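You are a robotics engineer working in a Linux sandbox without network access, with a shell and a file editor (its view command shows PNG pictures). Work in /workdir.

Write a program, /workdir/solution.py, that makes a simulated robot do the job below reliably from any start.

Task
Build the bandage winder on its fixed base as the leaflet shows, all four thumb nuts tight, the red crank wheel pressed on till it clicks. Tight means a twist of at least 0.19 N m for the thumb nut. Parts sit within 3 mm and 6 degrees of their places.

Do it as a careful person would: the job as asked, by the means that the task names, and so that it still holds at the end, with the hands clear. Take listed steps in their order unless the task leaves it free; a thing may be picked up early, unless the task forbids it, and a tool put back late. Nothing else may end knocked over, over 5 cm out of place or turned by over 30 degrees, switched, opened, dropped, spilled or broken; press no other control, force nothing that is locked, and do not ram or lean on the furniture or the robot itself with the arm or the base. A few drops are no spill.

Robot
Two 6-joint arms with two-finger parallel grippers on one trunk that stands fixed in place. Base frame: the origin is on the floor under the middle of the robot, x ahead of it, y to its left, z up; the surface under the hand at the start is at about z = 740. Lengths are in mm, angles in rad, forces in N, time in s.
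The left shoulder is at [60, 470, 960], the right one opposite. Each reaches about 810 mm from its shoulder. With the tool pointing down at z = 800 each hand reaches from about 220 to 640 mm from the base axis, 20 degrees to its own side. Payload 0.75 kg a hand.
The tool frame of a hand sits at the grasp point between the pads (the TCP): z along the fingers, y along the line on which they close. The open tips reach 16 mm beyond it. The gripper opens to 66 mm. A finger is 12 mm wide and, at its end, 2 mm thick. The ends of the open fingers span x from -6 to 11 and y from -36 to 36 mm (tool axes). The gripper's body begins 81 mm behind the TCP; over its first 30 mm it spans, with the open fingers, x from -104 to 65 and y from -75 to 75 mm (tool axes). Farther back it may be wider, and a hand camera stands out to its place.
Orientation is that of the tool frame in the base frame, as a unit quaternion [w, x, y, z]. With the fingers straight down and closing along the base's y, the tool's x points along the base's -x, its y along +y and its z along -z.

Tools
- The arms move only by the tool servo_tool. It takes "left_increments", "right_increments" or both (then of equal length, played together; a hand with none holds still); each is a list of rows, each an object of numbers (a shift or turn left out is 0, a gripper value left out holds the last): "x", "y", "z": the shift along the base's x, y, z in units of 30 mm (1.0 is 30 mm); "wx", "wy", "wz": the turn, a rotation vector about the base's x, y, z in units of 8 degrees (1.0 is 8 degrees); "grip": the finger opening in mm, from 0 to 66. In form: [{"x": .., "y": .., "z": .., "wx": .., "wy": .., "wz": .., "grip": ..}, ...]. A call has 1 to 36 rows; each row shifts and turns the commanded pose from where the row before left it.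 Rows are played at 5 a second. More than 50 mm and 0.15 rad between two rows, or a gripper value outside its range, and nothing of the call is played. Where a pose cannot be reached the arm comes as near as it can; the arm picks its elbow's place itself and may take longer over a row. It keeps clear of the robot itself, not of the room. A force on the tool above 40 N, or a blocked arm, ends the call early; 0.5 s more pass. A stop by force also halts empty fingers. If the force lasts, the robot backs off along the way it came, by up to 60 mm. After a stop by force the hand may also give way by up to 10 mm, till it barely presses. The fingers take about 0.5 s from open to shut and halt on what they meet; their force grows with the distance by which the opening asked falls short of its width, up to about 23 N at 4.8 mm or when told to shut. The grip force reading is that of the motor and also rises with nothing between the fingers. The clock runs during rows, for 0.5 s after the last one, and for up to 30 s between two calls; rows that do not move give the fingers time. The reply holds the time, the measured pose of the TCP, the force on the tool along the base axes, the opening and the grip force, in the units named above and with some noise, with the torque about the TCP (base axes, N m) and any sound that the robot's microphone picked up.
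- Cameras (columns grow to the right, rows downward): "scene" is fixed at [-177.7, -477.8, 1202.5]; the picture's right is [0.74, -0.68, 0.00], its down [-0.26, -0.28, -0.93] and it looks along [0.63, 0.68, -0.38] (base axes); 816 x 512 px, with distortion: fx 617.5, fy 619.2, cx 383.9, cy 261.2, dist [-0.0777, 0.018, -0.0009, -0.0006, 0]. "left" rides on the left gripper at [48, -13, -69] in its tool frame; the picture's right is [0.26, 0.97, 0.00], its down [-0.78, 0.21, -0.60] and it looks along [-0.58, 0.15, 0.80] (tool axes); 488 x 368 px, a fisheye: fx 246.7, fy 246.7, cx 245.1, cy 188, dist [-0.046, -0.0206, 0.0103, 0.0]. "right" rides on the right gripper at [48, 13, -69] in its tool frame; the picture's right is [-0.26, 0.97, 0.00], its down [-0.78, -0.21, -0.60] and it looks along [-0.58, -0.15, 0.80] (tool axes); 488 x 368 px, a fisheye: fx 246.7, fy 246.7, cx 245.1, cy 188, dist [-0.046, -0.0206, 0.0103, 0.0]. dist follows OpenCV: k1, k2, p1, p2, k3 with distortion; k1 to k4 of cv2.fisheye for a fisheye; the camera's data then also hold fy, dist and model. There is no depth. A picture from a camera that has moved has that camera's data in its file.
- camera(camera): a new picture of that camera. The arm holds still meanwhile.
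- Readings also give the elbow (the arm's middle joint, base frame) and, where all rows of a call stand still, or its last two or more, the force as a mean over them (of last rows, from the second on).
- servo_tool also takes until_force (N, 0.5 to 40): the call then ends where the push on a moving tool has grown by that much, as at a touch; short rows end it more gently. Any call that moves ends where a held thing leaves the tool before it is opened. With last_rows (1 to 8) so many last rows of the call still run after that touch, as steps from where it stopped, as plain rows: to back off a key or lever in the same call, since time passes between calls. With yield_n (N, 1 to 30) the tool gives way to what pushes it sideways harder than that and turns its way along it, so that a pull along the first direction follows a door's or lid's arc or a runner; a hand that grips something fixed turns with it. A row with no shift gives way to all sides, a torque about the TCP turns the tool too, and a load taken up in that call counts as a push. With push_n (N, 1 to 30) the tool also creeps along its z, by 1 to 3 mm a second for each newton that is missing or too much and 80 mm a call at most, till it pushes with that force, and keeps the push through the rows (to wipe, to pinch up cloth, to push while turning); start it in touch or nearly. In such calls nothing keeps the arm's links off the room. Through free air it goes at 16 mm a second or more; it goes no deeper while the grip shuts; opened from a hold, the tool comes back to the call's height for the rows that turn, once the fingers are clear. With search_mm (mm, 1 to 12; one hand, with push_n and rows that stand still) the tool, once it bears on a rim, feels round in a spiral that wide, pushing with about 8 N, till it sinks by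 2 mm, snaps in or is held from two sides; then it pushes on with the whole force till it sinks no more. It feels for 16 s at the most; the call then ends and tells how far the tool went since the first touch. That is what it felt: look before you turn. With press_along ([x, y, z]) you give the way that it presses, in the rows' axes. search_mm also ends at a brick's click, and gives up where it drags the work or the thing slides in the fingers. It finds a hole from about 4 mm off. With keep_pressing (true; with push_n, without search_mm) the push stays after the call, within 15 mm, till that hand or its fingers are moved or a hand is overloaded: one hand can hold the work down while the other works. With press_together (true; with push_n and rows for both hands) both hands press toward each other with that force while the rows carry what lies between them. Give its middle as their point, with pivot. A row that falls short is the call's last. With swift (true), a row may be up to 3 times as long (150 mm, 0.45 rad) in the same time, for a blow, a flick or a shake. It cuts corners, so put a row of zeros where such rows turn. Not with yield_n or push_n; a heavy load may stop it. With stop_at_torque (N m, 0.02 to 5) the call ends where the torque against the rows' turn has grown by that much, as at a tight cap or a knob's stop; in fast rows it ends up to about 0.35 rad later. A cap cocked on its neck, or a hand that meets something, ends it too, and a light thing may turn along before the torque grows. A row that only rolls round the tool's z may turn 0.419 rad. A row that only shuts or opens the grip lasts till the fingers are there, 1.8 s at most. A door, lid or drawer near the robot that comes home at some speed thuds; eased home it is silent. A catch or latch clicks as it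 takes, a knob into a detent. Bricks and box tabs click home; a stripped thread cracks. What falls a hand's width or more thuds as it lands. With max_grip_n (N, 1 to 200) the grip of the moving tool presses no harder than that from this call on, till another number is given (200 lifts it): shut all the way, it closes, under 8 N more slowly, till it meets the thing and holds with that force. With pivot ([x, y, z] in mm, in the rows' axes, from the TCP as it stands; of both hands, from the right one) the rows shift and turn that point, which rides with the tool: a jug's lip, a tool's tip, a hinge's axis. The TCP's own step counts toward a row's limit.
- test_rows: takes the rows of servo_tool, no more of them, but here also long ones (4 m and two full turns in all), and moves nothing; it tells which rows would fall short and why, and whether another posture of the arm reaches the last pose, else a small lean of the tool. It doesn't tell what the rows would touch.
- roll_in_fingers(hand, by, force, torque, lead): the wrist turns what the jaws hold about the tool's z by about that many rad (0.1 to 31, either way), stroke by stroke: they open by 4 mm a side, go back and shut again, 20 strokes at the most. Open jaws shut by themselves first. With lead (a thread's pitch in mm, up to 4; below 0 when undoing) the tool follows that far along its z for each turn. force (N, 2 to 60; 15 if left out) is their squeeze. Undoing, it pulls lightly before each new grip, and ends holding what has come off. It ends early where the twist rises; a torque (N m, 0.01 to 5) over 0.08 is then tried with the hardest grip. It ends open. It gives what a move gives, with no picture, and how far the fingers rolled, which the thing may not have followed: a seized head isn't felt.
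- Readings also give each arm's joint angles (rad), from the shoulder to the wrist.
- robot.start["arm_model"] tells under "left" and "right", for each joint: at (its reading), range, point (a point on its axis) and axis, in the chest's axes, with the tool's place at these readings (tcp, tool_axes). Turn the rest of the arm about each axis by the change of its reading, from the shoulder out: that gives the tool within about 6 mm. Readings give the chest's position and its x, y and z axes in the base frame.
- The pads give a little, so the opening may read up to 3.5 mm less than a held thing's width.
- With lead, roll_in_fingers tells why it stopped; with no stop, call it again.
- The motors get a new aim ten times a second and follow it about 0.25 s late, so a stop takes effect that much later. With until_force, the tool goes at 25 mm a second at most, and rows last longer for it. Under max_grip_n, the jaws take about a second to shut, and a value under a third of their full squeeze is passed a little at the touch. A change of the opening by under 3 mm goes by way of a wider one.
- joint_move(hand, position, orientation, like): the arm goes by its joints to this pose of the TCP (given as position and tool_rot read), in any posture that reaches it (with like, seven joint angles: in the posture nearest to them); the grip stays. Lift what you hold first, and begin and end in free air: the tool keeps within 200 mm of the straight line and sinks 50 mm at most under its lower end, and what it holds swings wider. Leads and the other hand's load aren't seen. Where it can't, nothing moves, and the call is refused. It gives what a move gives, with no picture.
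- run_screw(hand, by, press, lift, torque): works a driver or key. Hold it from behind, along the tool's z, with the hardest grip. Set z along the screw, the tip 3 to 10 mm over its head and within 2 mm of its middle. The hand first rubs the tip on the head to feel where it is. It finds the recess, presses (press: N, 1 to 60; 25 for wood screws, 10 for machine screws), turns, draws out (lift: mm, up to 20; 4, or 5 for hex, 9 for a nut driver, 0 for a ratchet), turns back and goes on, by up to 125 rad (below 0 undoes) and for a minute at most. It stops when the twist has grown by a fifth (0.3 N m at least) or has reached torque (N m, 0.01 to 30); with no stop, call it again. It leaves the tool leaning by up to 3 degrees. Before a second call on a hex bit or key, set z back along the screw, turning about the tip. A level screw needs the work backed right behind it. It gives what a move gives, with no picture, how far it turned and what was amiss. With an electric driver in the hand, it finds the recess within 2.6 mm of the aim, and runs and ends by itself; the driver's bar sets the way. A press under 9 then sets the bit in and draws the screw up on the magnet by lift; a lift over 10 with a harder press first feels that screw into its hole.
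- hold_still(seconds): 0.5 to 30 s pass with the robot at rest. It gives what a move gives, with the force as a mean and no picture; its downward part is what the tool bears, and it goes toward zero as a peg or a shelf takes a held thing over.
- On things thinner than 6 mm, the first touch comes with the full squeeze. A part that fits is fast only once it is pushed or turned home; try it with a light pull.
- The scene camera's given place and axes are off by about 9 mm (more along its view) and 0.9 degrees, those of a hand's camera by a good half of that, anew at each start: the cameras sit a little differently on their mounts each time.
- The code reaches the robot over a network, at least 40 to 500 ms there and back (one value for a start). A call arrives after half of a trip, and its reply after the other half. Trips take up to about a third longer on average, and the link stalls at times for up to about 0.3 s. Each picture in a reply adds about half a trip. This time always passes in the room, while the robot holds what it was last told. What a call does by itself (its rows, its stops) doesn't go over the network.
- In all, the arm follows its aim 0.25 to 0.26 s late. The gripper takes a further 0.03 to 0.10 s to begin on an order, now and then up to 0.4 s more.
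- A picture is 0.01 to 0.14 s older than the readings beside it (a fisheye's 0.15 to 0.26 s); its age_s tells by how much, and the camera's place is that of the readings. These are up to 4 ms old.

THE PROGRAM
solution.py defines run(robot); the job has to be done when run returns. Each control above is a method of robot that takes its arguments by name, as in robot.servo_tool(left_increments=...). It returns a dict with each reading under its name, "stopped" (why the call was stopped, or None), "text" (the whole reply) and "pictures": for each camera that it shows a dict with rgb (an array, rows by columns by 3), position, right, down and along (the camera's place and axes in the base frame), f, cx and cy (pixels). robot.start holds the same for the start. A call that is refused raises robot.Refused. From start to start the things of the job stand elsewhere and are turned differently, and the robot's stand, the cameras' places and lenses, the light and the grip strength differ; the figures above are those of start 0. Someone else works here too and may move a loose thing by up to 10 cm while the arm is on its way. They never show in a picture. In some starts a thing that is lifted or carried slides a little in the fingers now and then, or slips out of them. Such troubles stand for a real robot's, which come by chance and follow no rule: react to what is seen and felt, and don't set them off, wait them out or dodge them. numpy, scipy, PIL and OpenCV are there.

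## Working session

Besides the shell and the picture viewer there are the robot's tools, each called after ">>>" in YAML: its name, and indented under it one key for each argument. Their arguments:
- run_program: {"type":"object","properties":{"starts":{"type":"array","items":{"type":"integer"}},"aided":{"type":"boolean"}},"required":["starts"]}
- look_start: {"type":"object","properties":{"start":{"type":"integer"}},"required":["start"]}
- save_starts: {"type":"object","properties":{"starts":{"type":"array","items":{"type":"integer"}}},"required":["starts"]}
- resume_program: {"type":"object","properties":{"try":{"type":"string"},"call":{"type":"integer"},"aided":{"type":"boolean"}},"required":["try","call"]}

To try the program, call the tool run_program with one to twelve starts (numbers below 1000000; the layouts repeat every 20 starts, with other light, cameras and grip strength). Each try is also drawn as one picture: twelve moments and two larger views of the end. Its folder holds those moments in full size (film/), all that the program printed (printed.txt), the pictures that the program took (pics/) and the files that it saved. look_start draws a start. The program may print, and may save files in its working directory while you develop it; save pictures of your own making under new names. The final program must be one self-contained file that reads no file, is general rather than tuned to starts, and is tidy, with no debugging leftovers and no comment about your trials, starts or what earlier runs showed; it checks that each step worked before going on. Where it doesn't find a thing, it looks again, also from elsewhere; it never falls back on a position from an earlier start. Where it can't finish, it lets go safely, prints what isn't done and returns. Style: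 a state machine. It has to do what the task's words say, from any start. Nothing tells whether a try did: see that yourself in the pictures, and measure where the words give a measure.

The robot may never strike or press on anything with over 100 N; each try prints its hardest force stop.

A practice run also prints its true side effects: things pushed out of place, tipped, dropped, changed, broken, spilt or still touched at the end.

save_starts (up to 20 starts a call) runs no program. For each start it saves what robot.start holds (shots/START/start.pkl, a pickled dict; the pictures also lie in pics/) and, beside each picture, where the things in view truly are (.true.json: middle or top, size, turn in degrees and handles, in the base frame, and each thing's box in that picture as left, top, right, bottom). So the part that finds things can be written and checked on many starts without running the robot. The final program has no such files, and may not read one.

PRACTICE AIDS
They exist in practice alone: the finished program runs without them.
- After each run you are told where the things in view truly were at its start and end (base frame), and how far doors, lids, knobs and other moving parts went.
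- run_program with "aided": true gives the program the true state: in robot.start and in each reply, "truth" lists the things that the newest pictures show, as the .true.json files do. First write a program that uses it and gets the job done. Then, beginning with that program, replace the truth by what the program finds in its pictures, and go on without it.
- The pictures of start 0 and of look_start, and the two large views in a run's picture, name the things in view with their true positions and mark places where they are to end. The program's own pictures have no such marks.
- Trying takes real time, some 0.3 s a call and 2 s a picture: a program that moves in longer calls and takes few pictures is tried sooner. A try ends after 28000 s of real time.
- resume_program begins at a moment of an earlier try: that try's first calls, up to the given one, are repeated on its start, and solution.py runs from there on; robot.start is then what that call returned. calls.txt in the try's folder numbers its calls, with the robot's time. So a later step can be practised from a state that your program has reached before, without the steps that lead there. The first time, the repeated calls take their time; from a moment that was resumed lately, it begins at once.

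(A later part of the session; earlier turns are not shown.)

View /workdir/runs/029_start70/film.png

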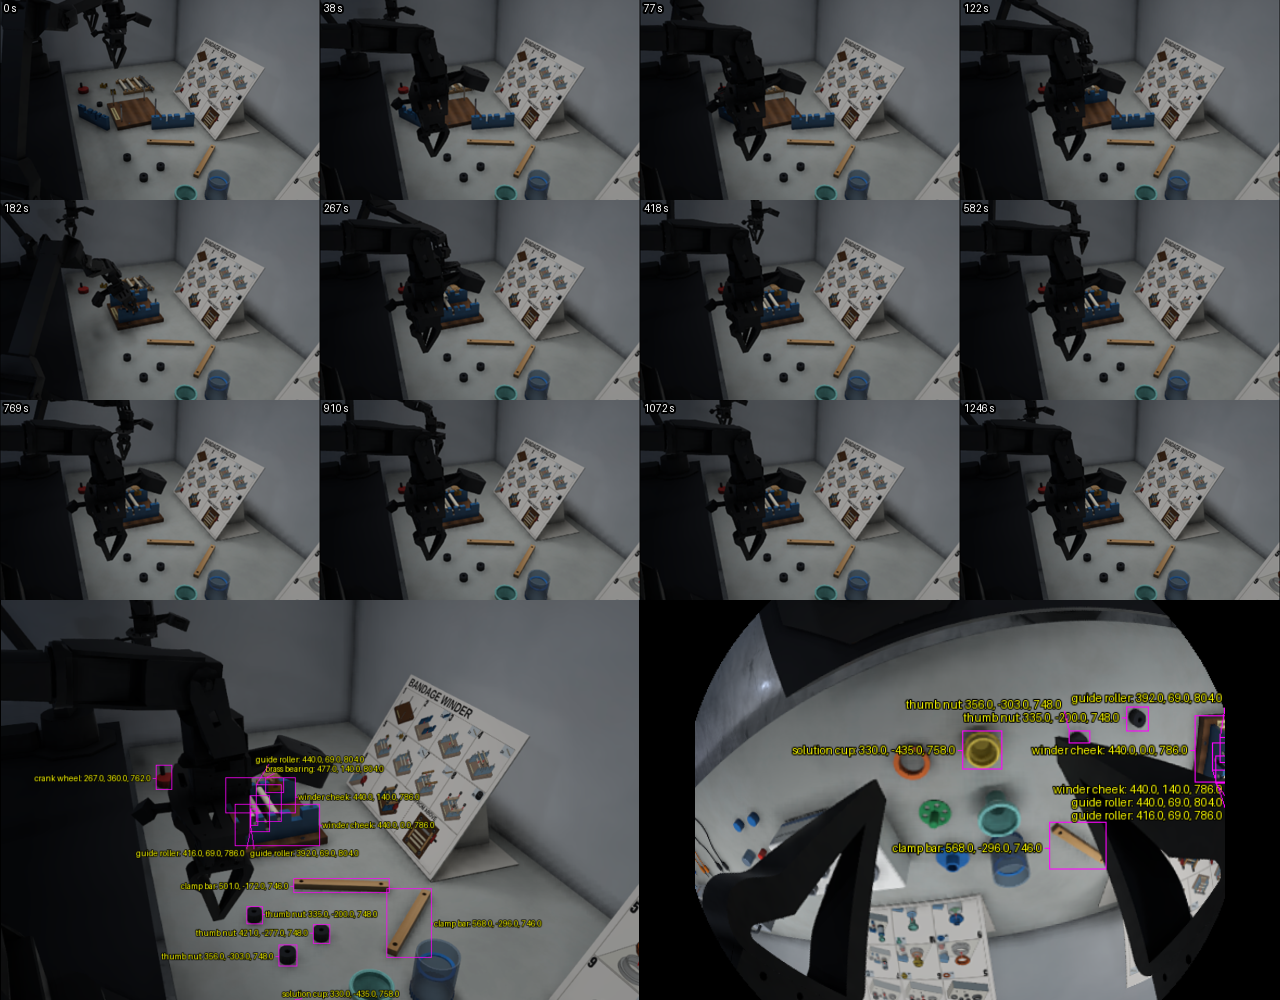

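```bash
cd /workdir && wc -l src/*.py && cat src/e_world.py
```

```text
   283 src/a_geometry.py
   110 src/b_models.py
   280 src/c_vision.py
   276 src/d_arm.py
   459 src/e_world.py
   246 src/f_plan.py
   516 src/g_job.py
  2170 total


# ---------------------------------------------------------------------------------------------
# The things on the table: finding them and keeping track of them
# ---------------------------------------------------------------------------------------------
KIT = dict(plate=1, rack=1, cheek=2, roller=3, bearing=2, spindle=1, bar=2, nut=4, wheel=1)
# How a thing is found: its material, the heights at which that shows, the height of its origin,
# and the turns at which its footprint is tried.
Sign = namedtuple("Sign", "lie material heights level yaws")
SIGNS = (Sign("plate", "brown", (17,), PLATE_HEIGHT, range(0, 90, 6)),
         Sign("roller", "cream", (22,), RACK_AXIS["roller"], range(0, 180, 5)),
         Sign("roller", "cream", (9,), 7, range(0, 180, 5)),
         Sign("spindle", "steel", (21,), RACK_AXIS["spindle"], range(0, 180, 5)),
         Sign("spindle", "steel", (9,), 8.8, range(0, 180, 5)),
         Sign("spindle", "steel", (30,), 29, range(0, 180, 5)),
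         Sign("cheek on its left", "blue", (5, 16), 0, range(0, 180, 5)),
         Sign("cheek", "blue", (12, 32, 52), 0, range(0, 180, 5)),
         Sign("bar", "wood", (2, 10), 0, range(0, 180, 5)),
         Sign("wheel", "red", (3, 16), 0, (0,)),
         Sign("wheel on its rim", "red", (12, 40), 0, range(0, 360, 20)),
         Sign("bearing", "brass", (2, 7, 15), 0, (0,)),
         Sign("nut", "black", (3, 13), 0, (0,)))
# Turns that leave the footprint much the same, so that only a closer look tells them apart.
TURNS = {**dict.fromkeys(("rack", "roller", "spindle", "bar", "bar on its side", "nut", "nut upside down"), (0,)),
         **dict.fromkeys(("cheek", "cheek on its right", "cheek on its left"), (0, 180)),
         **dict.fromkeys(("bearing", "bearing on its end", "bearing upside down", "nut on its side"), range(0, 180, 30)),
         **dict.fromkeys(("wheel", "wheel on its rim", "wheel upside down"), range(0, 360, 20)),
         "bearing on its side": range(0, 360, 30), "plate": (0, 90, 180, 270)}
LEAST_SHARE = dict(plate=0.65, rack=0.3, cheek=0.66, roller=0.6, bearing=0.35, spindle=0.4, bar=0.55, nut=0.55, wheel=0.42)
Sighting = namedtuple("Sighting", "lie merit evidence sound T seen")
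CELL = 2.0
AREA_X, AREA_Y = np.arange(180, 860, CELL), np.arange(-560, 660, CELL)


def cells(points):
    """Row and column of points in a map of the table."""
    return (np.clip(np.rint((points[..., 1] - AREA_Y[0]) / CELL), 0, len(AREA_Y) - 1).astype(int),
            np.clip(np.rint((points[..., 0] - AREA_X[0]) / CELL), 0, len(AREA_X) - 1).astype(int))


def fill(image, points, value):
    """Fills the convex hull of points (column, row)."""
    cv2.fillConvexPoly(image, cv2.convexHull(np.rint(points * 8).astype(np.int32)), value, shift=3)


@functools.cache
def stencil(sign, yaw):
    """A filter that answers 1 to the footprint of a thing with nothing of its colour around it."""
    model = MODELS[sign.lie]
    half = int(model.radius / CELL) + 8
    inner = np.zeros((2 * half + 1,) * 2, np.uint8)
    for solid in model.solids:
        if solid.material == MATERIAL[sign.material]:
            fill(inner, apply(turn("z", yaw), solid.points)[:, :2] / CELL + half, 1)
    ring = cv2.dilate(inner, disc(6)) - cv2.dilate(inner, disc(2))
    return (inner / inner.sum() - ring / ring.sum()).astype(np.float32)


class Part(Frame):
    """state is "unseen", "loose", "held" or "mounted"."""

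    def __init__(self, belief, kind):
        super().__init__(belief, MODELS[kind])
        self.kind, self.lie, self.state = kind, kind, "unseen"
        self.unturned = None        # its pose in a skewed hand, in case the fingers have not lined it up
        self.evidence = 0.0         # what speaks for its lying this way round

    def lay(self, T, sigma, lie=None):
        self.put(None, T, sigma, shift(*T[:3, 3]))
        self.state, self.lie = "loose", lie or self.lie
        self.model = MODELS[self.lie]

    def nudge(self, sigma):
        """It may have been moved by about that much."""
        self.belief.P[self.slots, self.slots] += np.diag((sigma / np.maximum(self.sigma, 1e-9)) ** 2)

    def put_down(self, sigma):
        self.lay(flat(*self.T[:2, 3], TABLE - self.model.underside, heading(self.T)), sigma)

    def hold(self, arm, T, slide=1.0):
        self.put(arm.hand, T, sigmas((2 * slide, 0.4, 2 * slide), (1.0, 3 * slide, 1.0)), shift(*PAD))
        self.state, arm.load = "held", self

    def mount(self, plate, T):
        self.put(plate, T, sigmas(1.5, 2))
        self.state = "mounted"


class Plan:
    """A picture laid flat on the table, to search for footprints in."""

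    REACH = 340

    def __init__(self, picture):
        self.picture, self.levels = picture, {}
        x, y = picture.T[:2, 3]
        self.xs, self.ys = AREA_X[np.abs(AREA_X - x) < self.REACH], AREA_Y[np.abs(AREA_Y - y) < self.REACH]

    def read(self, image, height):
        if height not in self.levels:
            x, y = np.meshgrid(self.xs, self.ys)
            points = np.c_[x.ravel(), y.ravel(), np.full(x.size, TABLE + height)]
            self.levels[height] = self.picture.pixels(points).reshape(*x.shape, 2)
        return self.picture.read(image.astype(np.float32), self.levels[height])

    def candidates(self, sign, free):
        """The likeliest poses of a thing among the free pixels, best first."""
        likeness = ramp(self.picture.like(sign.material), 0.3, 0.7) * free
        if sign.material == "steel":        # unlike a soft shadow, it is darker than what lies on both sides of it
            light = self.picture.rgb[..., 0] + 0.03
            likeness = likeness * ramp(cv2.morphologyEx(light, cv2.MORPH_CLOSE, disc(16)) / light, 1.1, 1.25)
        shown = np.min([self.read(likeness, height) for height in sign.heights], axis=0)
        area, found = np.sum(stencil(sign, 0) > 0), []
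        _, labels = cv2.connectedComponents(cv2.dilate((shown > 0.5).astype(np.uint8), disc(4)))
        for label, (rows, columns) in enumerate(find_objects(labels), 1):
            patch = shown[rows, columns] * (labels[rows, columns] == label)
            for _ in range(3):
                if patch.sum() < 0.3 * area:
                    break
                scores = np.array([cv2.filter2D(patch, -1, stencil(sign, yaw), borderType=cv2.BORDER_CONSTANT)
                                   for yaw in sign.yaws])
                turned, row, column = best = np.unravel_index(scores.argmax(), scores.shape)
                if scores[best] < 0.3:
                    break
                T = flat(self.xs[columns][column], self.ys[rows][row], TABLE + sign.level, sign.yaws[turned])
                found.append((scores[best], T))
                taken = np.zeros(patch.shape, np.uint8)
                fill(taken, (apply(T, MODELS[sign.lie].points)[:, :2] - (self.xs[columns][0], self.ys[rows][0])) / CELL, 1)
                patch = patch * (cv2.dilate(taken, disc(3)) == 0)
        return [T for _, T in sorted(found, key=lambda item: -item[0])]


class World:
    def __init__(self, robot):
        self.belief = Belief()
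        self.arms = self.left, self.right = [Arm(robot, self.belief, side) for side in ("left", "right")]
        self.parts = [Part(self.belief, kind) for kind, count in KIT.items() for _ in range(count)]
        self.plate, self.rack = self.parts[:2]
        self.trial, self.decoys = Frame(self.belief), []
        self.upset = set()      # kinds of parts of which one may have fallen
        self.strangers = np.zeros((len(AREA_Y), len(AREA_X)), np.float32)

    def of(self, kind, state):
        return [part for part in self.parts if part.kind == kind and part.state == state]

    def known(self):
        return [part for part in self.parts if part.state != "unseen"]

    def hiding(self, arm):
        other = self.left if arm is self.right else self.right
        return self.known() + arm.fingers + other.fingers + [other.body]

    def look(self, arm, search=True):
        """Takes a picture, and learns from it where the hand and the things are."""
        picture = arm.snap()
        if self.plate.state != "unseen" and Outline(picture, self.plate, self.hiding(arm)).doubt() > 2.5:
            self.anchor(arm, picture)
        fit = self.track(arm, picture)
        if search:
            self.search(arm, picture)
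        return fit

    def anchor(self, arm, picture):
        """Brings a hand that is badly known to terms with the plate, if that is far from where it should show."""
        fit = Fit(picture, [self.plate], self.hiding(arm))
        plain = fit.match(self.plate)
        fit.undo()
        free = picture.valid & ~picture.cover(arm.fingers, 2)
        for T in Plan(picture).candidates(SIGNS[0], free)[:1] if plain < 0.65 else ():
            quarter = 90 * round((heading(self.plate.T) - heading(T)) / 90)
            self.trial.model = self.plate.model
            self.trial.put(picture.camera, inv(picture.T) @ T @ turn("z", quarter), sigmas(10, 4))
            fit = Fit(picture, [self.trial], arm.fingers, 20)
            better, seen = fit.share(self.trial) > 0.55 and fit.match(self.trial) > plain + 0.08, self.trial.local
            note("anchor", plain, fit.share(self.trial), fit.match(self.trial), better)
            fit.undo()
            if better:
                self.belief.align(self.plate, self.trial.put(picture.camera, seen))

    def track(self, arm, picture):
        """Fits all known things; those that are plainly not where they were become unseen."""
        bodies, hiding = self.known(), self.hiding(arm)
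        if arm.load:
            self.refit_load(arm, picture)
        for spindle in filter(self.in_rack, bodies):
            T = inv(self.rack.T) @ spindle.T
            notch = flat(T[0, 3] - wrap(T[0, 3] - 20, 40), T[1, 3], T[2, 3], heading(T) - wrap(heading(T), 180))
            self.belief.tie(spindle, self.trial.put(self.rack, notch), sigmas((0.8, 99, 99), (99, 99, 0.5)))
        fit = Fit(picture, bodies, hiding)
        poor = [body for body in fit.outlines if fit.match(body) < 0.3]
        if poor:
            fit.undo()
            for body in poor:
                if (body.state == "loose" and body is not self.plate and not self.in_rack(body)
                        and self.gone(picture, body, hiding)):
                    body.state = "unseen"
            fit = Fit(picture, [body for body in bodies if body not in poor], self.hiding(arm))
        fit.keep()
        return fit

    def in_rack(self, part):
        """Whether a part is the spindle in its notch.  It mirrors the table, so the rack is the better guide to it."""
        return part.kind == "spindle" and part.state == self.rack.state == "loose" and "spindle" not in self.upset

    def dismiss(self, part):
        """What was taken for a part is passed over until a search has found nothing better."""
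        part.state = "unseen"
        self.decoys.append((part.kind, part.T[:2, 3]))

    def unsettle(self, part):
        """Taking a part may have nudged those around it."""
        for other in self.known():
            if (other.state == "loose" and other is not self.plate
                    and norm(other.T[:2, 3] - part.T[:2, 3]) < part.model.radius + 50):
                other.nudge(on_table(2.5, 1.5))

    def find_mounted(self, arm, picture, part, places):
        """Takes the best fitting of several poses on the plate as that of a part, and tells how well it fits."""
        results = []
        for place in places:
            part.mount(self.plate, place)
            fit = Fit(picture, [part], self.hiding(arm))
            results.append((fit.match(part), place))
            fit.undo()
        part.mount(self.plate, max(results, key=lambda result: result[0])[1])
        fit = Fit(picture, [part], self.hiding(arm))
        fit.keep()
        return fit.match(part)

    def refit_load(self, arm, picture):
        """A held part may have slid or swung in the fingers since it was last seen."""
        part, before, results = arm.load, arm.load.local, []
        guesses = [(swing, slide, shift(*PAD) @ turn("y", swing) @ shift(*-PAD) @ before) for swing, slide
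                   in ((0, 0.3), (0, 1), (3, 1), (-3, 1), (7, 1), (-7, 1), (12, 1.5), (-12, 1.5), (18, 2), (-18, 2), (0, 4))]
        if part.unturned is not None:
            way = gap(shift(*-PAD) @ before, shift(*-PAD) @ part.unturned)[3:]
            guesses += [(0, 2, shift(*PAD) @ pose(rotation=rotation(way * share)) @ shift(*-PAD) @ before)
                        for share in (0.25, 0.5, 0.75, 1)]
        for swing, slide, guess in guesses:
            part.hold(arm, guess, slide)
            fit = Fit(picture, [part], self.hiding(arm))
            results.append((0.75 * fit.match(part) + 0.25 * fit.share(part) - 0.003 * abs(swing), part.local))
            fit.undo()
            if results[-1][0] > 0.72:
                break
        share, found = max(results, key=lambda result: result[0])
        note("load", np.array([r[0] for r in results]), gap(before, found) / sigmas(1, 1))
        part.hold(arm, found if share > 0.3 else before, 0.3)

    @staticmethod
    def colour(picture, body, hiding):
        """The share of a body that is in view, and how much that looks as it should."""
        pixels = picture.pixels(apply(body.T, body.model.skin[::1 + len(body.model.skin) // 150]))
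        _, owner, material, _ = picture.render([body] + [other for other in hiding if other is not body], pixels)
        shown = (owner == 0) & picture.inside(pixels)
        if not shown.any():
            return 0.0, 0.0
        column, row = np.rint(pixels[shown]).astype(int).T
        return (shown.sum() / max(np.sum(picture.render([body], pixels)[1] == 0), 1),
                picture.likeness[material[shown], row, column].mean())

    def gone(self, picture, body, hiding):
        shown, colour = self.colour(picture, body, hiding)
        return shown > 0.6 and colour < 0.4 and norm(body.T[:3, 3] - picture.T[:3, 3]) < 380

    def search(self, arm, picture):
        """Looks for the things that are unseen."""
        plan = Plan(picture)
        for sign in SIGNS:
            kind = sign.lie.split()[0]
            wanted = len(self.of(kind, "unseen"))
            if wanted and self.worth_trying(sign, kind):
                free = picture.valid & ~picture.cover(self.hiding(arm), 1)
                for T in list(filter(self.on_bench, plan.candidates(sign, free)))[:wanted + 2]:
                    for part in self.of(kind, "unseen")[:1]:
                        self.identify(arm, picture, part, [T], on_table(4, 4 if len(sign.yaws) > 30 else 12))
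            if sign is SIGNS[1]:
                self.search_rack(arm, picture)
        for part in self.parts:
            if part.state == "unseen" and self.may_lean(part):
                self.search_askew(arm, plan, part)
        for spindle in self.of("spindle", "loose"):
            self.orient(arm, picture, spindle)

    def on_bench(self, T):
        x, y, _ = (T - self.plate.T)[:3, 3]
        return self.plate.state == "unseen" or (x > BENCH_FRONT + 8 and y < WALL - 20)

    def behind_plate(self, T):
        """Whether poses lie where the finished winder stands in the hands' way."""
        x, y = np.moveaxis((T - self.plate.T)[..., :2, 3], -1, 0)
        return (x > 95) & (np.abs(y) < 125)

    def worth_trying(self, sign, kind):
        """The rollers lead to the rack, and a known rack tells where its parts lie."""
        if kind in RACK_AXIS:
            return sign is SIGNS[1] and self.plate.state != self.rack.state == "unseen"
        return kind == "plate" or (self.plate.state != "unseen" and (sign.lie == kind or kind in self.upset))

    def may_lean(self, part):
        """A long part that fell may rest on other things, also with one end only."""
        return part.kind in self.upset and part.model.radius > 70

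    def search_askew(self, arm, plan, part):
        """Tries the ways in which a long part may lean; a roller or the spindle may also lie anywhere on the rack."""
        picture, is_rod = plan.picture, part.kind in RACK_AXIS
        places = self.notches(part.kind) if is_rod else []
        free = picture.valid & ~picture.cover([body for body in self.hiding(arm) if not (is_rod and body is self.rack)], 1)
        for sign in [sign for sign in SIGNS if sign.lie.startswith(part.kind)]:
            for T in [T for T in plan.candidates(sign, free) if self.on_bench(T) and norm((T - picture.T)[:3, 3]) < 350][:2]:
                if is_rod:
                    places += [T @ turn("x", tilt) @ shift(y=along) for along in (0, -12, 12)
                               for tilt in ((0, -8, 8) if sign.level == RACK_AXIS[part.kind] else (0,))]
                else:
                    sight = (picture.T - T)[:3, 3] / (picture.T - T)[2, 3]
                    places += [shift(*sight * 1.4 * tilt) @ T @ turn("y", -end * tilt) @ shift(x=end * along)
                               for tilt in (5, 9) for end in BOTH for along in (0, 12, 24)]
        places = [T @ HALF_TURNS[int(T[:3, 1] @ part.T[:3, 1] < 0)] for T in places]
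        self.identify(arm, picture, part, places, on_table(4, 4))

    def search_rack(self, arm, picture):
        """The rack shows little of itself and the spindle has no colour, so the rollers lead to both."""
        def in_notch(rack, part):
            x, y, _ = apply(inv(rack), part.T[:3, 3])
            return np.abs(x - np.array(RACK_NOTCHES)).min() < 6 and abs(y) < 7

        racked = [part for part in self.of("roller", "loose")
                  if part.T[2, 3] > TABLE + 15 and norm((part.T - picture.T)[:3, 3]) < 420]
        if racked and (self.rack.state == "unseen"
                       or not ("roller" in self.upset or all(in_notch(self.rack.T, part) for part in racked))):
            places = [part.T @ shift(-x, 0, -RACK_AXIS["roller"]) for part in racked for x in RACK_NOTCHES]
            places = [T for k, T in enumerate(places) if all(norm((T - other)[:3, 3]) > 5 for other in places[:k])]
            counts = [sum(in_notch(T, part) for part in racked) for T in places]
            self.identify(arm, picture, self.rack, [T for T, count in zip(places, counts) if count == max(counts)],
                          on_table(2, 1))
            for part in self.of("bar", "loose") + racked if self.rack.state == "loose" else ():
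                if self.overlaps(part) if part.kind == "bar" else not in_notch(self.rack.T, part):
                    part.state = "unseen"
        for kind in RACK_AXIS:
            for part in self.of(kind, "unseen")[:1] if kind not in self.upset else ():
                self.identify(arm, picture, part, self.notches(kind), on_table(2.5, 1.5))

    def notches(self, kind):
        """Where the rack has room for a part, even if its own place was mistaken by a notch."""
        return [self.rack.T @ shift(x, 0, RACK_AXIS[kind]) for x in range(-100, 101, 40) if self.rack.state == "loose"]

    def orient(self, arm, picture, spindle):
        """The ends of the spindle differ little, so the evidence of all pictures is added up."""
        hiding, self.trial.model = [body for body in self.hiding(arm) if body is not spindle], spindle.model
        evidence = []
        for half in HALF_TURNS:
            fit = Fit(picture, [self.trial.put(None, spindle.T @ half, on_table(3, 3))], hiding, 10)
            evidence.append(fit.evidence(self.trial))
            fit.undo()
        if min(evidence) > -99:
            spindle.evidence += evidence[0] - evidence[1]
            note("orient", evidence[0] - evidence[1], spindle.evidence)
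        if spindle.evidence < 0:
            spindle.rest, spindle.evidence = spindle.rest @ HALF_TURNS[1], -spindle.evidence
            spindle.nudge(on_table(3, 1))
            self.belief.set(self.belief.x)

    def confirm(self, arm, picture, part, strictness):
        """Fits a part afresh in a near picture; what is not there after all is dismissed."""
        before, level = part.T, flat(*part.T[:3, 3], heading(part.T))
        places = [before] if part.kind in RACK_AXIS else [level, before] if self.may_lean(part) else [level]
        self.identify(arm, picture, part, places, on_table(3, 6), strictness)
        if part.state != "loose" and self.may_lean(part):
            self.search_askew(arm, Plan(picture), part.put(None, before))
        if part.state != "loose":
            self.dismiss(part.put(None, before))

    def identify(self, arm, picture, part, places, sigma, strictness=1.0):
        """Takes the place, lie and turn that fit best, if they fit well, as those of a thing.

        A strictness under 1 is for a thing that was seen there before.
        """
        part.state, upset, expected = "unseen", part.kind in self.upset, part.lie if strictness < 1 else part.kind
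        places = [T for T in places if not any(kind == part.kind and norm(T[:2, 3] - spot) < 15 for kind, spot in self.decoys)]
        lies = [part.kind] + [lie for lie in FALLS if upset and lie.startswith(part.kind)]
        propped = sigmas((0, 0, 7), (4, 4, 0)) * self.may_lean(part)
        sightings = [sighting for lie in lies
                     for sighting in self.sightings(arm, picture, part, lie, places, sigma + propped, strictness)]
        bests = [max(own, key=lambda sighting: sighting.merit)
                 for _, own in itertools.groupby(sightings, lambda sighting: sighting.lie)]
        favour = 12 if part.kind == "bearing" else 4
        best = max(bests, key=lambda sighting: sighting.evidence + favour * (sighting.lie == expected), default=None)
        if best: note("identify", part.kind, [(b.lie[len(part.kind):], round(b.evidence), round(b.merit, 2)) for b in bests], best.T[:3, 3].round(), best.sound)
        if best and best.sound:
            part.lay(best.T, on_table(40, 12) + propped, best.lie)
            self.belief.align(part, self.trial.put(picture.camera, best.seen))
            Fit(picture, [part], self.hiding(arm), 4).keep()
            part.evidence *= strictness < 1 or upset
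        else:
            part.state = "unseen"

    def sightings(self, arm, picture, part, lie, places, sigma, strictness):
        """Fits a thing that lies in a certain way, from the turns at these places that have its colour best."""
        hiding, starts = [body for body in self.hiding(arm) if body is not part], []
        least_shown = 0.25 if part is self.rack or strictness < 1 else 0.55
        least_share = LEAST_SHARE[part.kind] if strictness == 1 else strictness * min(LEAST_SHARE[part.kind], 0.5)
        least_colour = 0.35 if part.kind in ("bearing", "rack") else 0.45
        for T in [place @ turn("z", yaw) for place in places for yaw in TURNS[lie]]:
            part.lay(T, sigma, lie)
            shown, colour = self.colour(picture, part, hiding)
            if shown > least_shown and not self.overlaps(part):
                starts.append((colour, T))
        for _, T in sorted(starts, key=lambda start: -start[0])[:dict(wheel=2, spindle=36).get(lie, 8)]:
            part.lay(T, sigma, lie)
            fit = Fit(picture, [part], hiding, 20 if part is self.plate else 10)
            shown, colour = self.colour(picture, part, hiding)
            share, evidence, T = fit.share(part, 1 - strictness), fit.evidence(part), part.T
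            colour -= self.halo(picture, part, hiding) * (1 if strictness == 1 else ramp(share, 0.8, 0.5))
            sound = share > least_share and shown > least_shown and colour > strictness * least_colour
            if max(TURNS[lie]) < 180 and abs(wrap(heading(T) - heading(places[0]))) > 90 and len(places) == 1:
                T = T @ HALF_TURNS[1]
            merit = evidence if part.kind == "bearing" else share
            if part.kind in RACK_AXIS and part.kind in self.upset:
                sound = sound and evidence > 5 * strictness
                merit = evidence if sound else -np.inf
            sighting = Sighting(lie, merit, evidence, sound, T, inv(picture.T) @ T)
            fit.undo()
            yield sighting

    @staticmethod
    def halo(picture, part, hiding):
        """What it counts against a small part that its colour goes on around it."""
        if part.kind not in ("bearing", "nut"):
            return 0.0
        ring = picture.cover([part], 5) & ~picture.cover([part], 2) & ~picture.cover(hiding, 2) & picture.valid
        spill = picture.likeness[part.model.solids[0].material][ring].sum() / (ring.sum() + 1)
        return float(spill) * (10 if part.kind == "bearing" else 2)

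    def overlaps(self, part):
        """Whether the middle of a thing lies within the bounds of another."""
        middle = apply(part.T, part.model.middle)
        for other in self.known():
            if (other is not part and not (other is self.rack and middle[2] > TABLE + 15 and part.kind in RACK_AXIS)
                    and part is not self.rack):
                point = apply(inv(other.T), middle)
                if np.all((point > other.model.points.min(axis=0) - 4) & (point < other.model.points.max(axis=0) + 4)):
                    return True
        return False

    def map_strangers(self, pictures):
        """Heights of the coloured things that are no parts of the kit."""
        x, y = np.meshgrid(AREA_X[::2], AREA_Y[::2])
        heights = np.array([10, 30, 50, 70, 90])
        votes = np.zeros((len(heights), *x.shape))
        for picture in pictures:
            rgb = picture.rgb + 0.03
            tint = np.log(rgb.max(axis=2) / rgb.min(axis=2))
            vote = np.where(tint > 0.25, 1.0 * ~picture.cover(self.known(), 5), -9.0 * (tint < 0.1) * (rgb[..., 1] > 0.6))
            for level, height in zip(votes, heights):
                pixels = picture.pixels(np.c_[x.ravel(), y.ravel(), np.full(x.size, TABLE + height)]).reshape(*x.shape, 2)
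                level += picture.read((vote * picture.valid).astype(np.float32), pixels, cv2.INTER_NEAREST)
        solid = [cv2.morphologyEx((level > 1.5).astype(np.uint8), cv2.MORPH_OPEN, disc(1)) for level in votes]
        tops = np.max(solid * (heights + 15)[:, None, None], axis=0).astype(np.float32)
        self.strangers = cv2.resize(tops, self.strangers.shape[::-1], interpolation=cv2.INTER_NEAREST)
```

```bash
cd /workdir && cat src/g_job.py
```

```text
# ---------------------------------------------------------------------------------------------
# The job
# ---------------------------------------------------------------------------------------------
def view(x, y, z, yaw=0.0, tilt=0.0):
    return flat(x, y, z, yaw) @ turn("y", -tilt) @ DOWN


VIEWS = ([("left", view(*spec)) for spec in ((300, 90, 1010, -10), (410, 170, 1030, -15), (540, 340, 1000, 0),
                                             (420, 370, 1040, 0), (290, 380, 1050, 5))]
         + [("right", view(*spec)) for spec in ((300, -20, 1010, 20), (430, -110, 1020, 20), (530, -230, 1000, 10),
                                                (420, -280, 1040, 0), (290, -260, 1050, 0))])
PARKED = dict(left=view(250, 430, 1000), right=view(250, -430, 1000))

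# seat is the part's pose on the plate, and depth is how far it sinks into it along the seat's z.
Step = namedtuple("Step", "name kind seat depth")
SIDES = (("left", STUD_PLACE), ("right", -STUD_PLACE))
NUT_LEVEL = CHEEK_HEIGHT + BAR_HEIGHT
PITCH = 1.0
TIGHT = 0.19            # N m
MOST_FAILURES = 10      # in one step
STEPS = (
    [Step(f"{side} cheek", "cheek", shift(y=y), STUD_HEIGHT) for side, y in SIDES]
    + [Step(f"roller {i + 1}", "roller", shift(x, 0, floor + 3.85), CHEEK_HEIGHT - floor)
       for i, (x, floor) in enumerate(ROLLER_SLOTS)]
    + [Step(f"{side} bearing", "bearing", shift(NOTCH_X, y, NOTCH_FLOOR), CHEEK_HEIGHT - NOTCH_FLOOR) for side, y in SIDES]
    + [Step("spindle", "spindle", shift(NOTCH_X, 0, SPINDLE_HEIGHT), 11.0)]
    + [Step(f"{side} clamp bar", "bar", shift(0, y, CHEEK_HEIGHT), STUD_HEIGHT - CHEEK_HEIGHT) for side, y in SIDES]
    + [Step(f"{end} {side} nut", "nut", shift(x, y, NUT_LEVEL), STUD_HEIGHT - NUT_LEVEL)
       for end, x in (("far", STUD_PLACE), ("near", -STUD_PLACE)) for side, y in SIDES[::-1]]
    + [Step("crank wheel", "wheel", shift(NOTCH_X, SPINDLE_STOP, SPINDLE_HEIGHT) @ turn("x", 90), SPINDLE_STOP - SPINDLE_TIP)])
ONCE_ENTERED = dict(cheek="pass_shoulder", bar="pass_shoulder", nut="start_nut", wheel="press_wheel")      # the next state


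class Job:
    """Each state is a method that returns the name of the next one."""

    def __init__(self, robot):
        self.world = World(robot)
        self.todo, self.failures = list(STEPS), 0
        self.arm = self.part = self.planner = self.route = self.place = self.grasp = None
        self.tight, self.turned = False, 0.0
        self.parked, self.to_fetch = set(), []

    # Helpers -----------------------------------------------------------------------------------
    @property
    def step(self):
        return self.todo[0]

    @property
    def handling(self):
        return HANDLING[self.part.lie]

    def use(self, arm):
        """Takes the other arm out of the way."""
        for other in self.world.arms:
            if other is not arm and other not in self.parked:
                other.travel(PARKED[other.side])
                self.parked.add(other)
        self.parked.discard(arm)
        self.arm = arm

    def look_from(self, arm, T):
        self.use(arm)
        arm.travel(T, grip=OPEN if arm.width < OPEN - 4 else None)
        return self.world.look(arm)

    def holding(self, height, offset=np.eye(4)):
        """The hand's pose that has the held part at a height over its seat."""
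        return self.world.plate.T @ self.place @ shift(z=height) @ offset @ inv(self.part.local)

    def feet(self):
        """How far the part's feet are from their places, in the seat's axes."""
        return apply(inv(self.world.plate.T @ self.place) @ self.part.T, self.handling.feet) - self.handling.feet

    def look_at_load(self):
        fit = self.world.look(self.arm, search=False)
        note("  look", fit.match(self.part), fit.match(self.world.plate), self.arm.width, self.feet().ravel() if self.place is not None else "")
        if (fit.match(self.part) < 0.2 and self.place is not None) or self.arm.width < self.route.width - 5:
            raise Trouble(f"the {self.part.kind} is not in the fingers as it should be")

    def hover(self, height):
        """Moves the part over its seat, and again while friction leaves it off to a side."""
        for _ in range(3):
            self.arm.move(self.holding(height), 8)
            note("  hover", self.feet().ravel())
            if np.abs(self.feet()[:, :2]).max() < 0.9:
                break

    def rub(self, height, radius, yaw):
        """Rubs the held part in widening circles, so that it finds its way in."""
        rows = np.arange(1, 33)
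        sizes = np.minimum(rows / 26, (33 - rows) / 5)
        offsets = [flat(radius * size * np.cos(row * np.pi / 4), radius * size * np.sin(row * np.pi / 4), 0,
                        yaw * size * np.sin(row * 0.4 * np.pi)) for row, size in zip(rows, sizes)]
        joints = self.arm.joints(self.holding(height, np.array(offsets + offsets[-1:] * 2)))
        if self.step.kind == "wheel":
            self.arm.push(joints)
        else:
            self.arm.send(joints + self.arm.band(joints) * (0, 1, 0, 0, 0, 0))
        note("  rubbed", self.feet().ravel())

    def round_stud(self, height, start, end, pace=8.0):
        """Joint angles that take the hand round a nut's stud from one yaw to another, by pace degrees a row."""
        rows = np.arange(int(abs(end - start) / pace) + 3)
        speeds = np.minimum(1 + np.minimum(rows, rows[::-1]), 3)
        yaws = start + (end - start) * np.cumsum(speeds) / speeds.sum()
        return self.arm.joints(self.world.plate.T @ self.step.seat @ shift(z=height) @ turn("z", yaws) @ self.grasp)

    def tighten(self, height, first, last):
        """Turns a nut in short steps; tells the yaw reached, and the twist at which the fingers slid over it or else 0.

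        They ride up its corners, and so open a little, only under more twist than a tight nut needs.
        """
        arm, narrowest, torque = self.arm, self.arm.width, 0.0
        yaws = np.linspace(first, last, int((first - last) / 12.5) + 2)
        for start, end in zip(yaws, yaws[1:]):
            arm.push(self.round_stud(height, start, end)[-3::2], 1)
            note("    step", first - end, arm.width, np.array(arm.torque))
            narrowest, torque = min(narrowest, arm.width), max(torque, arm.torque[2])
            if arm.width > narrowest + 0.7:
                return end, torque
            if norm((apply(arm.T, PAD) - self.planner.seat[:3, 3])[:2]) > 5:
                return end, 0.0
        return last, 0.0

    def approach(self, grasp):
        """Brings the open fingers round a part that is on the plate."""
        arm, part = self.arm, self.part
        arm.travel(backed(part.T @ grasp, 35), grip=self.route.width + PICK_GAP)
        self.world.look(arm, search=False)
        arm.move(backed(part.T @ grasp, 7), 8)
        arm.push(arm.line(part.T @ grasp, 4))

    def set_out(self, route, planner):
        note("route", planner.part.lie, route.cost, route.arm.side, route.direct, route.skewed, route.goal[:3, 3], route.goal[:3, 2], np.arcsin(route.goal[2, 1]) / DEG, route.span)
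        self.route, self.planner, self.part = route, planner, planner.part
        self.place, self.tight, self.turned = None, False, 0.0
        self.use(route.arm)
        self.arm.clicked = False
        return "pick"

    def let_go(self):
        self.arm.grip(max(self.arm.width, self.route.width) + RELEASE_GAP)
        self.arm.load = None

    # States: finding things --------------------------------------------------------------------
    def survey(self):
        """Looks over the table.  The plate has to be found before other things can be placed."""
        world, views, pictures = self.world, list(VIEWS), []
        for count, (side, T) in enumerate(views):
            picture = self.look_from(getattr(world, side), T).picture
            if world.plate.state != "unseen":
                picture.camera = SimpleNamespace(T=picture.T)
                pictures.append(picture)
            elif count < len(VIEWS):
                views.insert(max(len(views) - 5, count + 2), (side, shift(30, 0, 10) @ T))
        if world.plate.state == "unseen":
            raise Trouble("the base was not found")
        world.map_strangers(pictures)
        world.left.wall = world.plate.T[1, 3] + WALL
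        self.to_fetch = [part for kind in ("bearing", "bar", "nut", "wheel") for part in world.of(kind, "loose")
                         if world.behind_plate(part.T)]
        note("unseen", [p.kind for p in world.parts if p.state == "unseen"], world.plate.T[:2, 3])
        return "choose"

    def search(self):
        """Looks for a missing part from other places, first where such a part was last seen."""
        world, kind = self.world, self.step.kind
        world.upset.add(kind)
        last = min(world.of(kind, "unseen"), key=lambda part: norm(part.T[:2, 3] - self.arm.T[:2, 3])).T[:3, 3]
        views = [(getattr(world, side), shift(20, 25 - 50 * (self.failures % 2), -45) @ T) for side, T in VIEWS]
        views.sort(key=lambda view: norm(view[1][:2, 3] + (40, 0) - last[:2]))
        for arm, T in [vantage(world.arms, last, 45 * self.failures + yaw) for yaw in (0, 90, 180) if last.any()] + views:
            self.look_from(arm, T)
            if world.of(kind, "loose"):
                return "choose"
        world.decoys.clear()
        raise Trouble(f"no {kind} was found")

    # States: taking a part ---------------------------------------------------------------------
    def choose(self):
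        if not self.todo:
            return "withdraw"
        if self.to_fetch:
            return "fetch"
        world, step = self.world, self.step
        planners = [Planner(world, part, step) for part in world.of(step.kind, "loose")]
        if not planners:
            return "search"
        route, planner = best_route(planners)
        if not np.isfinite(route.cost):
            for planner in planners:
                world.dismiss(planner.part)
            raise Trouble(f"no grasp reaches a {step.kind}")
        return self.set_out(route, planner)

    def fetch(self):
        """Brings a part round from behind the plate while the winder is not yet in the way."""
        world, part = self.world, self.to_fetch.pop()
        if part.state == "loose" and world.behind_plate(part.T) and self.failures < MOST_FAILURES / 2:
            route, planner = best_route([Planner(world, part, next(step for step in STEPS if step.kind == part.kind))])
            if np.isfinite(route.cost):
                self.to_fetch.append(part)      # till it is seen to lie elsewhere
                return self.set_out(route._replace(direct=False), planner)
        return "choose"

    def pick(self):
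        """Looks at the part from two heights on the way down, and takes it if it has stayed in its place."""
        world, arm, part, route = self.world, self.arm, self.part, self.route
        planned, lie, opening = part.T, part.lie, min(route.span + PICK_GAP, OPEN)
        arm.travel(backed(route.goal, 70), grip=opening)
        picture = world.look(arm, search=False).picture
        if not world.in_rack(part):
            world.confirm(arm, picture, part, max(0.7 - 0.1 * self.failures, 0.3))
        world.search(arm, picture)
        change = gap(planned, part.T)
        note("  seen", part.state, part.lie, change / sigmas(1, 1))
        symmetric = len(self.handling.lying) == len(ALL_TURNS)
        if part.state != "loose" or part.lie != lie or norm(change[:3]) > 12 or (norm(change[3:]) > 15 * DEG and not symmetric):
            raise Trouble(f"the {part.kind} is not where it was")
        relative = inv(part.T) @ shift(*change[:3]) @ route.goal if symmetric else inv(planned) @ route.goal
        rise = shift(z=opening / 2 * abs(route.goal[2, 1]))        # of a leaning hand, whose lower finger must clear the table
        arm.move(rise @ backed(part.T @ relative, 24), 15)
        fit = world.look(arm, search=False)
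        note("  near", fit.match(part), gap(arm.T, backed(part.T @ relative, 24)) / sigmas(1, 1))
        if part.state != "loose" or (fit.match(part) < 0.3 and not world.in_rack(part)):
            raise Trouble(f"the {part.kind} is not where it was")
        arm.move(backed(part.T @ relative, 7 + 0.5 * rise[2, 3]), 8)
        arm.push(arm.line(part.T @ relative, 4))
        if rise[2, 3] > 1:
            arm.grip(route.span + 5)
            arm.press(shift(z=-1) @ part.T @ relative, 4)
        note("  at", gap(arm.T, part.T @ relative) / sigmas(1, 1))
        arm.grip(0)
        note("  width", arm.width, arm.reply[arm.side + "_grip_force"])
        if not route.width - 4.5 < arm.width < (opening - 1 if route.skewed else route.width + 1.5):
            part.state = "unseen"
            world.upset.add(part.kind)
            raise Trouble(f"the fingers missed the {part.kind}")
        slip = inv(shift(*PAD)) @ inv(arm.T) @ part.T @ relative @ shift(*PAD)
        slip = shift(*PAD) @ twist(gap(np.eye(4), slip) * (1, 0, 1, 0, 1, 0)) @ shift(*-PAD)
        part.hold(arm, slip @ inv(relative if lie == "wheel" else route.grasp))
        part.unturned = slip @ inv(relative) if route.skewed and not symmetric else None
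        world.unsettle(part)
        arm.move(shift(z=30) @ arm.T, 8)
        return "carry" if route.direct and lie not in FALLS else "stop_over"

    def stop_over(self):
        """Puts the part down where a better grasp can take it; a fallen one is set up if the grasp allows."""
        arm, part = self.arm, self.part
        setting_up = self.route.direct and part.lie in FALLS
        self.place, self.failures = None, self.failures + 0.5
        _, spot, turned = self.planner.stopover(arm, inv(part.local), setting_up)
        place = spot @ turned
        note("stopover", place[:3, 3], heading(place), setting_up)
        arm.travel(shift(z=25) @ place @ inv(part.local))
        self.look_at_load()
        arm.move(shift(z=7) @ place @ inv(part.local), 8)
        arm.press(shift(z=-1.5) @ place @ inv(part.local), 4)
        note("  down", gap(part.T, place) / sigmas(1, 1))
        self.let_go()
        part.put_down(on_table(2, 2))
        if setting_up and part.lie in HALFWAY:
            part.lay(spot, on_table(4, 8), HALFWAY[part.lie])
        elif setting_up:
            part.state = "unseen"
        arm.move(backed(arm.T, 50))
        self.world.look(arm)
        return "choose"

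    # States: putting a part in -----------------------------------------------------------------
    def carry(self):
        arm, step = self.arm, self.step
        costs = self.planner.seating(arm, inv(self.part.local)[None])[0]
        note("  seating", costs.min())
        self.place = step.seat @ self.handling.seated[costs.argmin()]
        if step.kind == "nut":
            self.place = step.seat @ turn("z", self.planner.stroke(arm, inv(self.part.local))[0])
        arm.travel(self.holding(max(step.depth + 24, STUD_HEIGHT + 20 - step.seat[2, 3])))
        self.look_at_load()
        return "insert"

    def insert(self):
        """Brings the part onto its seat and feels for the way in."""
        arm, depth, kind = self.arm, self.step.depth, self.step.kind
        lead_in, radius, yaw = dict(nut=(1.3, 2.5, 0), wheel=(2.5, 4, 0)).get(kind, (2.5, 4, 2))

        def entered():
            return self.feet()[:, 2].max() < depth - lead_in

        for _ in range(4):
            arm.move(self.holding(depth + 11), 8)
            self.look_at_load()
            self.hover(depth + 5)
            arm.press(self.holding(depth - 6), 3)
            note("  down", self.feet().ravel(), arm.force)
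            for rubbed in range(3):
                if rubbed or not entered():
                    self.rub(depth - 6, radius, yaw)
                self.look_at_load()
                if entered():
                    return ONCE_ENTERED.get(kind, "push_home")
            arm.push(arm.line(shift(*12 * self.planner.seat[:3, 2]) @ arm.T, 5))
        raise Trouble(f"the {self.step.name} does not go in")

    def pass_shoulder(self):
        """Swings a part to and fro as it comes down over the shoulders at which the studs' threads end.

        A soft arm that is held up pushes away from its base, so the swings are drawn toward that.
        """
        arm, shoulder = self.arm, STUD_SHOULDER - self.step.seat[2, 3]
        outward = (inv(self.world.plate.T @ self.place)[:3, :3] @ (arm.T - arm.base.T)[:3, 3])[:2]
        outward, rows = complex(*outward) / norm(outward), np.arange(1, 35)
        for swing in (2.8, 3.5, 4.5, 5.5, 3.0, 6.5):
            height = self.feet()[:, 2]
            if height.max() < shoulder - 1.8:
                return "push_home"
            heights = np.interp(rows, (0, 24), (min(height.mean(), shoulder + 5), shoulder - 7))
            swings = swing * np.sin(rows * np.pi / 3) * np.exp(1j * np.array([0, 1.2, -0.6, 0.6, -1.2, 0])[rows // 6])
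            offsets = outward * (swings - 0.3 * swing - 0.35 * np.maximum(shoulder - heights, 0)) * ramp(rows, 35, 31)
            arm.push(arm.joints(self.holding(0, np.array([shift(o.real, o.imag, h) for o, h in zip(offsets, heights)]))))
            self.look_at_load()
            note("  swung", swing, int(self.feet()[:, 2].max() < shoulder - 1.8), self.feet().ravel(), arm.force)
        return "push_home"

    def push_home(self):
        """Pushes in short stages, so that a part that binds is not forced but wiggled."""
        arm, overshoots = self.arm, [5, 5, 8, 8, 11]
        while overshoots:
            aim = max(self.feet()[:, 2].mean() - 18, -3)
            arm.press(self.holding(aim), 6)
            note("  home", self.feet().ravel(), arm.force)
            height = self.feet()[:, 2].max()
            if height > max(aim + 7, 1.5):
                self.rub(max(height - 12, -overshoots[0]), 2, 1)
            elif aim > 0:
                continue
            overshoots.pop(0)
            self.look_at_load()
            if self.feet()[:, 2].max() < 5 and self.feet()[:, 2].mean() < 3.5:
                return "release"
        raise Trouble(f"the {self.step.name} does not go home")

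    def start_nut(self):
        """Gives the nut its first turn, pressing it onto the thread."""
        self.grasp, start = inv(self.part.local), heading(self.place)
        first, last = self.planner.stroke(self.arm, self.grasp)
        start += 360 * round((first - start) / 360)
        note("  yaws", start, first, last)
        self.arm.push(self.round_stud(self.feet()[0, 2] - 4, start, last))
        self.place = self.step.seat @ turn("z", last)
        return "release"

    def run_down(self):
        """Turns the nut stroke by stroke, first briskly and then feeling for the end of its way."""
        world, part, seat, onward = self.world, self.part, self.step.seat, self.planner.onward
        arm = min(onward, key=lambda arm: onward[arm].min() - (arm is self.arm))
        self.use(arm)
        self.grasp = self.planner.grasps[onward[arm].argmin()]
        first, last = self.planner.stroke(arm, self.grasp)
        height, turned, unwatched, slips = self.feet()[0, 2], 0.0, 0.0, []
        note("  tighten", first, last, self.grasp[:3, 2], height)
        part.mount(world.plate, seat @ shift(z=height))
        self.approach(turn("z", first) @ self.grasp)
        while self.step.depth - 6.5 < height + PITCH * self.turned / 360 and turned < 360 * (self.step.depth / PITCH + 2):
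            ready = world.plate.T @ seat @ shift(z=height + 0.5) @ turn("z", first) @ self.grasp
            arm.settle(ready)
            arm.grip(0)
            if abs(arm.width - self.route.width + 1) > 3:
                raise Trouble(f"the fingers missed the {self.step.name}")
            level = height + (arm.T - ready)[2, 3]
            if height - PITCH * (first - last) / 360 > 2.2 and self.failures < 2:
                arm.push(self.round_stud(level, first, last), 1)
                yaw, torque = last, 0.0
            else:
                yaw, torque = self.tighten(level, first, last)
            note("  stroke", first - yaw, torque > 0, height, level - height, arm.width, arm.force, np.array(arm.torque))
            slips = slips + [torque] if torque >= TIGHT else []
            if len(slips) == 3:
                print(f"The {self.step.name} holds against {max(slips):.2f} N m.")
                self.tight = True
                return "release"
            self.turned, turned, unwatched = (angle + first - yaw for angle in (self.turned, turned, unwatched))
            height = max(height - PITCH * (first - yaw) / 360, 0.5)
            arm.follow(self.round_stud(height + 0.5, yaw, first), 2, self.route.width + PICK_GAP)
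            if unwatched > 300:
                part.mount(world.plate, seat @ shift(z=height))
                fit = world.look(arm, search=False)
                note("  nut", fit.match(part), self.feet().ravel(), height)
                height, unwatched = self.feet()[0, 2], 0.0
                if fit.match(part) < 0.3 or (turned > 900 and height > self.step.depth - 3.2):
                    raise Trouble(f"the {self.step.name} does not run on its thread")
        self.place, self.grasp = self.step.seat, turn("z", first) @ self.grasp
        part.mount(world.plate, self.place @ shift(z=height))
        return "regrip"

    def lift_off(self):
        """A nut that slides down its stud or never comes tight is upside down, and is taken off to be turned over."""
        arm, part = self.arm, self.part
        self.failures += 1
        arm.move(self.holding(self.step.depth + 15), 4)
        self.look_at_load()
        part.lie = "nut upside down"
        self.world.upset.add(part.kind)
        self.route, self.planner = self.route._replace(direct=False), Planner(self.world, part, self.step)
        return "stop_over"

    def press_wheel(self):
        """Pushes the wheel on, a little harder each time, till it clicks."""
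        arm = self.arm
        for height in (4, -2, -4.5, -7, -9.5, -12):
            if not arm.clicked:
                arm.press(self.holding(height), 4)
                note("  pressed", self.feet().ravel(), arm.force, arm.clicked)
        if not arm.clicked:
            raise Trouble("the crank wheel does not click")
        arm.move(shift(*1.5 * self.planner.seat[:3, 2]) @ arm.T, 4)
        return "release"

    def release(self):
        arm, part = self.arm, self.part
        self.grasp = inv(part.T) @ arm.T
        height = max(self.feet()[:, 2].mean(), 0) if part.kind in ("nut", "wheel") else 0
        self.let_go()
        part.mount(self.world.plate, self.place @ shift(z=height))
        arm.move(backed(arm.T, 50), 10)
        return "check"

    def check(self):
        """Looks whether the part is in its seat, short of it or not there at all, if need be from several sides."""
        world, arm, part, step = self.world, self.arm, self.part, self.step
        for yaw in (None, 0, 120, 240):
            fit = world.look(arm) if yaw is None else self.look_from(*vantage([arm], self.planner.seat[:3, 3], yaw))
            match = fit.match(part)
            if match < 0.4:
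                places = [self.place @ shift(z=height) for height in np.arange(0, step.depth + 2, 3)]
                match = world.find_mounted(arm, fit.picture, part, places)
            note("  mounted", match, fit.match(world.plate), self.feet().ravel())
            if match > 0.3 and np.abs(self.feet()[:, :2]).max() < 2.8:
                break
        else:
            part.state, self.place = "unseen", None
            world.upset.add(part.kind)
            raise Trouble(f"the {step.name} is not in its place")
        if part.kind == "nut" and not self.tight:
            return "run_down"
        short = 0.6 * self.feet()[:, 2].mean() + 0.4 * self.feet()[:, 2].max()
        if not arm.clicked if part.kind == "wheel" else short > min(2.2 + 0.6 * self.failures, 4):
            self.failures, self.tight = self.failures + 1, False
            return "run_down" if part.kind == "nut" else "regrip"
        self.todo.pop(0)
        self.failures, self.place = 0, None
        return "choose"

    def regrip(self):
        """Takes hold again of a part that stands short of its seat."""
        arm, part = self.arm, self.part
        self.approach(self.grasp)
        arm.grip(0)
        if abs(arm.width - self.route.width + 1.5) > 3:
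            raise Trouble(f"the fingers missed the {self.step.name}")
        part.hold(arm, inv(arm.T) @ part.T)
        return "lift_off" if part.kind == "nut" else ONCE_ENTERED.get(part.kind, "push_home")

    # States: trouble and the end ---------------------------------------------------------------
    def recover(self):
        """Finds out whether the hand still holds its part, and gets clear."""
        world, arm, part = self.world, self.arm, self.part
        at_seat = self.place is not None and np.abs(self.feet()[:, :2]).max() < 8
        height = self.feet()[:, 2].max() if at_seat else np.inf
        if arm.load and arm.width > self.route.width - 5:
            if part.kind in ("nut", "wheel") and height < self.step.depth - 1.5:
                return "release"
            arm.push(arm.line(self.holding(self.step.depth + 15) if height < self.step.depth + 10 else shift(z=20) @ arm.T, 6))
            return "stop_over"
        if arm.load and height < self.step.depth + 10:
            return "release"
        if arm.load:
            part.put_down(on_table(5, 5))
            part.state, arm.load, self.place = "unseen", None, None
            world.upset.add(part.kind)
        arm.grip(max(arm.width + 6, self.route.width + RELEASE_GAP))
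        arm.move(backed(arm.T, 40), 10)
        if self.place is not None:
            return "check"
        world.look(arm)
        return "choose"

    def give_up(self):
        """Puts down what the hand may still hold."""
        if self.arm.load:
            getattr(self, self.recover())()
        return "withdraw"

    def withdraw(self):
        self.use(None)
        return "end"


ENDING = dict(give_up="withdraw", withdraw="end", end="end")       # these follow each other even after trouble


def run(robot):
    job, state = Job(robot), "survey"
    while state != "end":
        try:
            state = getattr(job, state)()
        except (Trouble, ValueError, robot.Refused) as trouble:
            print(f"Trouble in {state}: {trouble}.")
            job.failures += 1
            state = ENDING.get(state, "recover" if job.part else "survey")
        if job.failures > MOST_FAILURES and state not in ENDING:
            state = "give_up"
    print("Not done: " + ", ".join(step.name for step in job.todo) + "." if job.todo else "The winder is built.")
```

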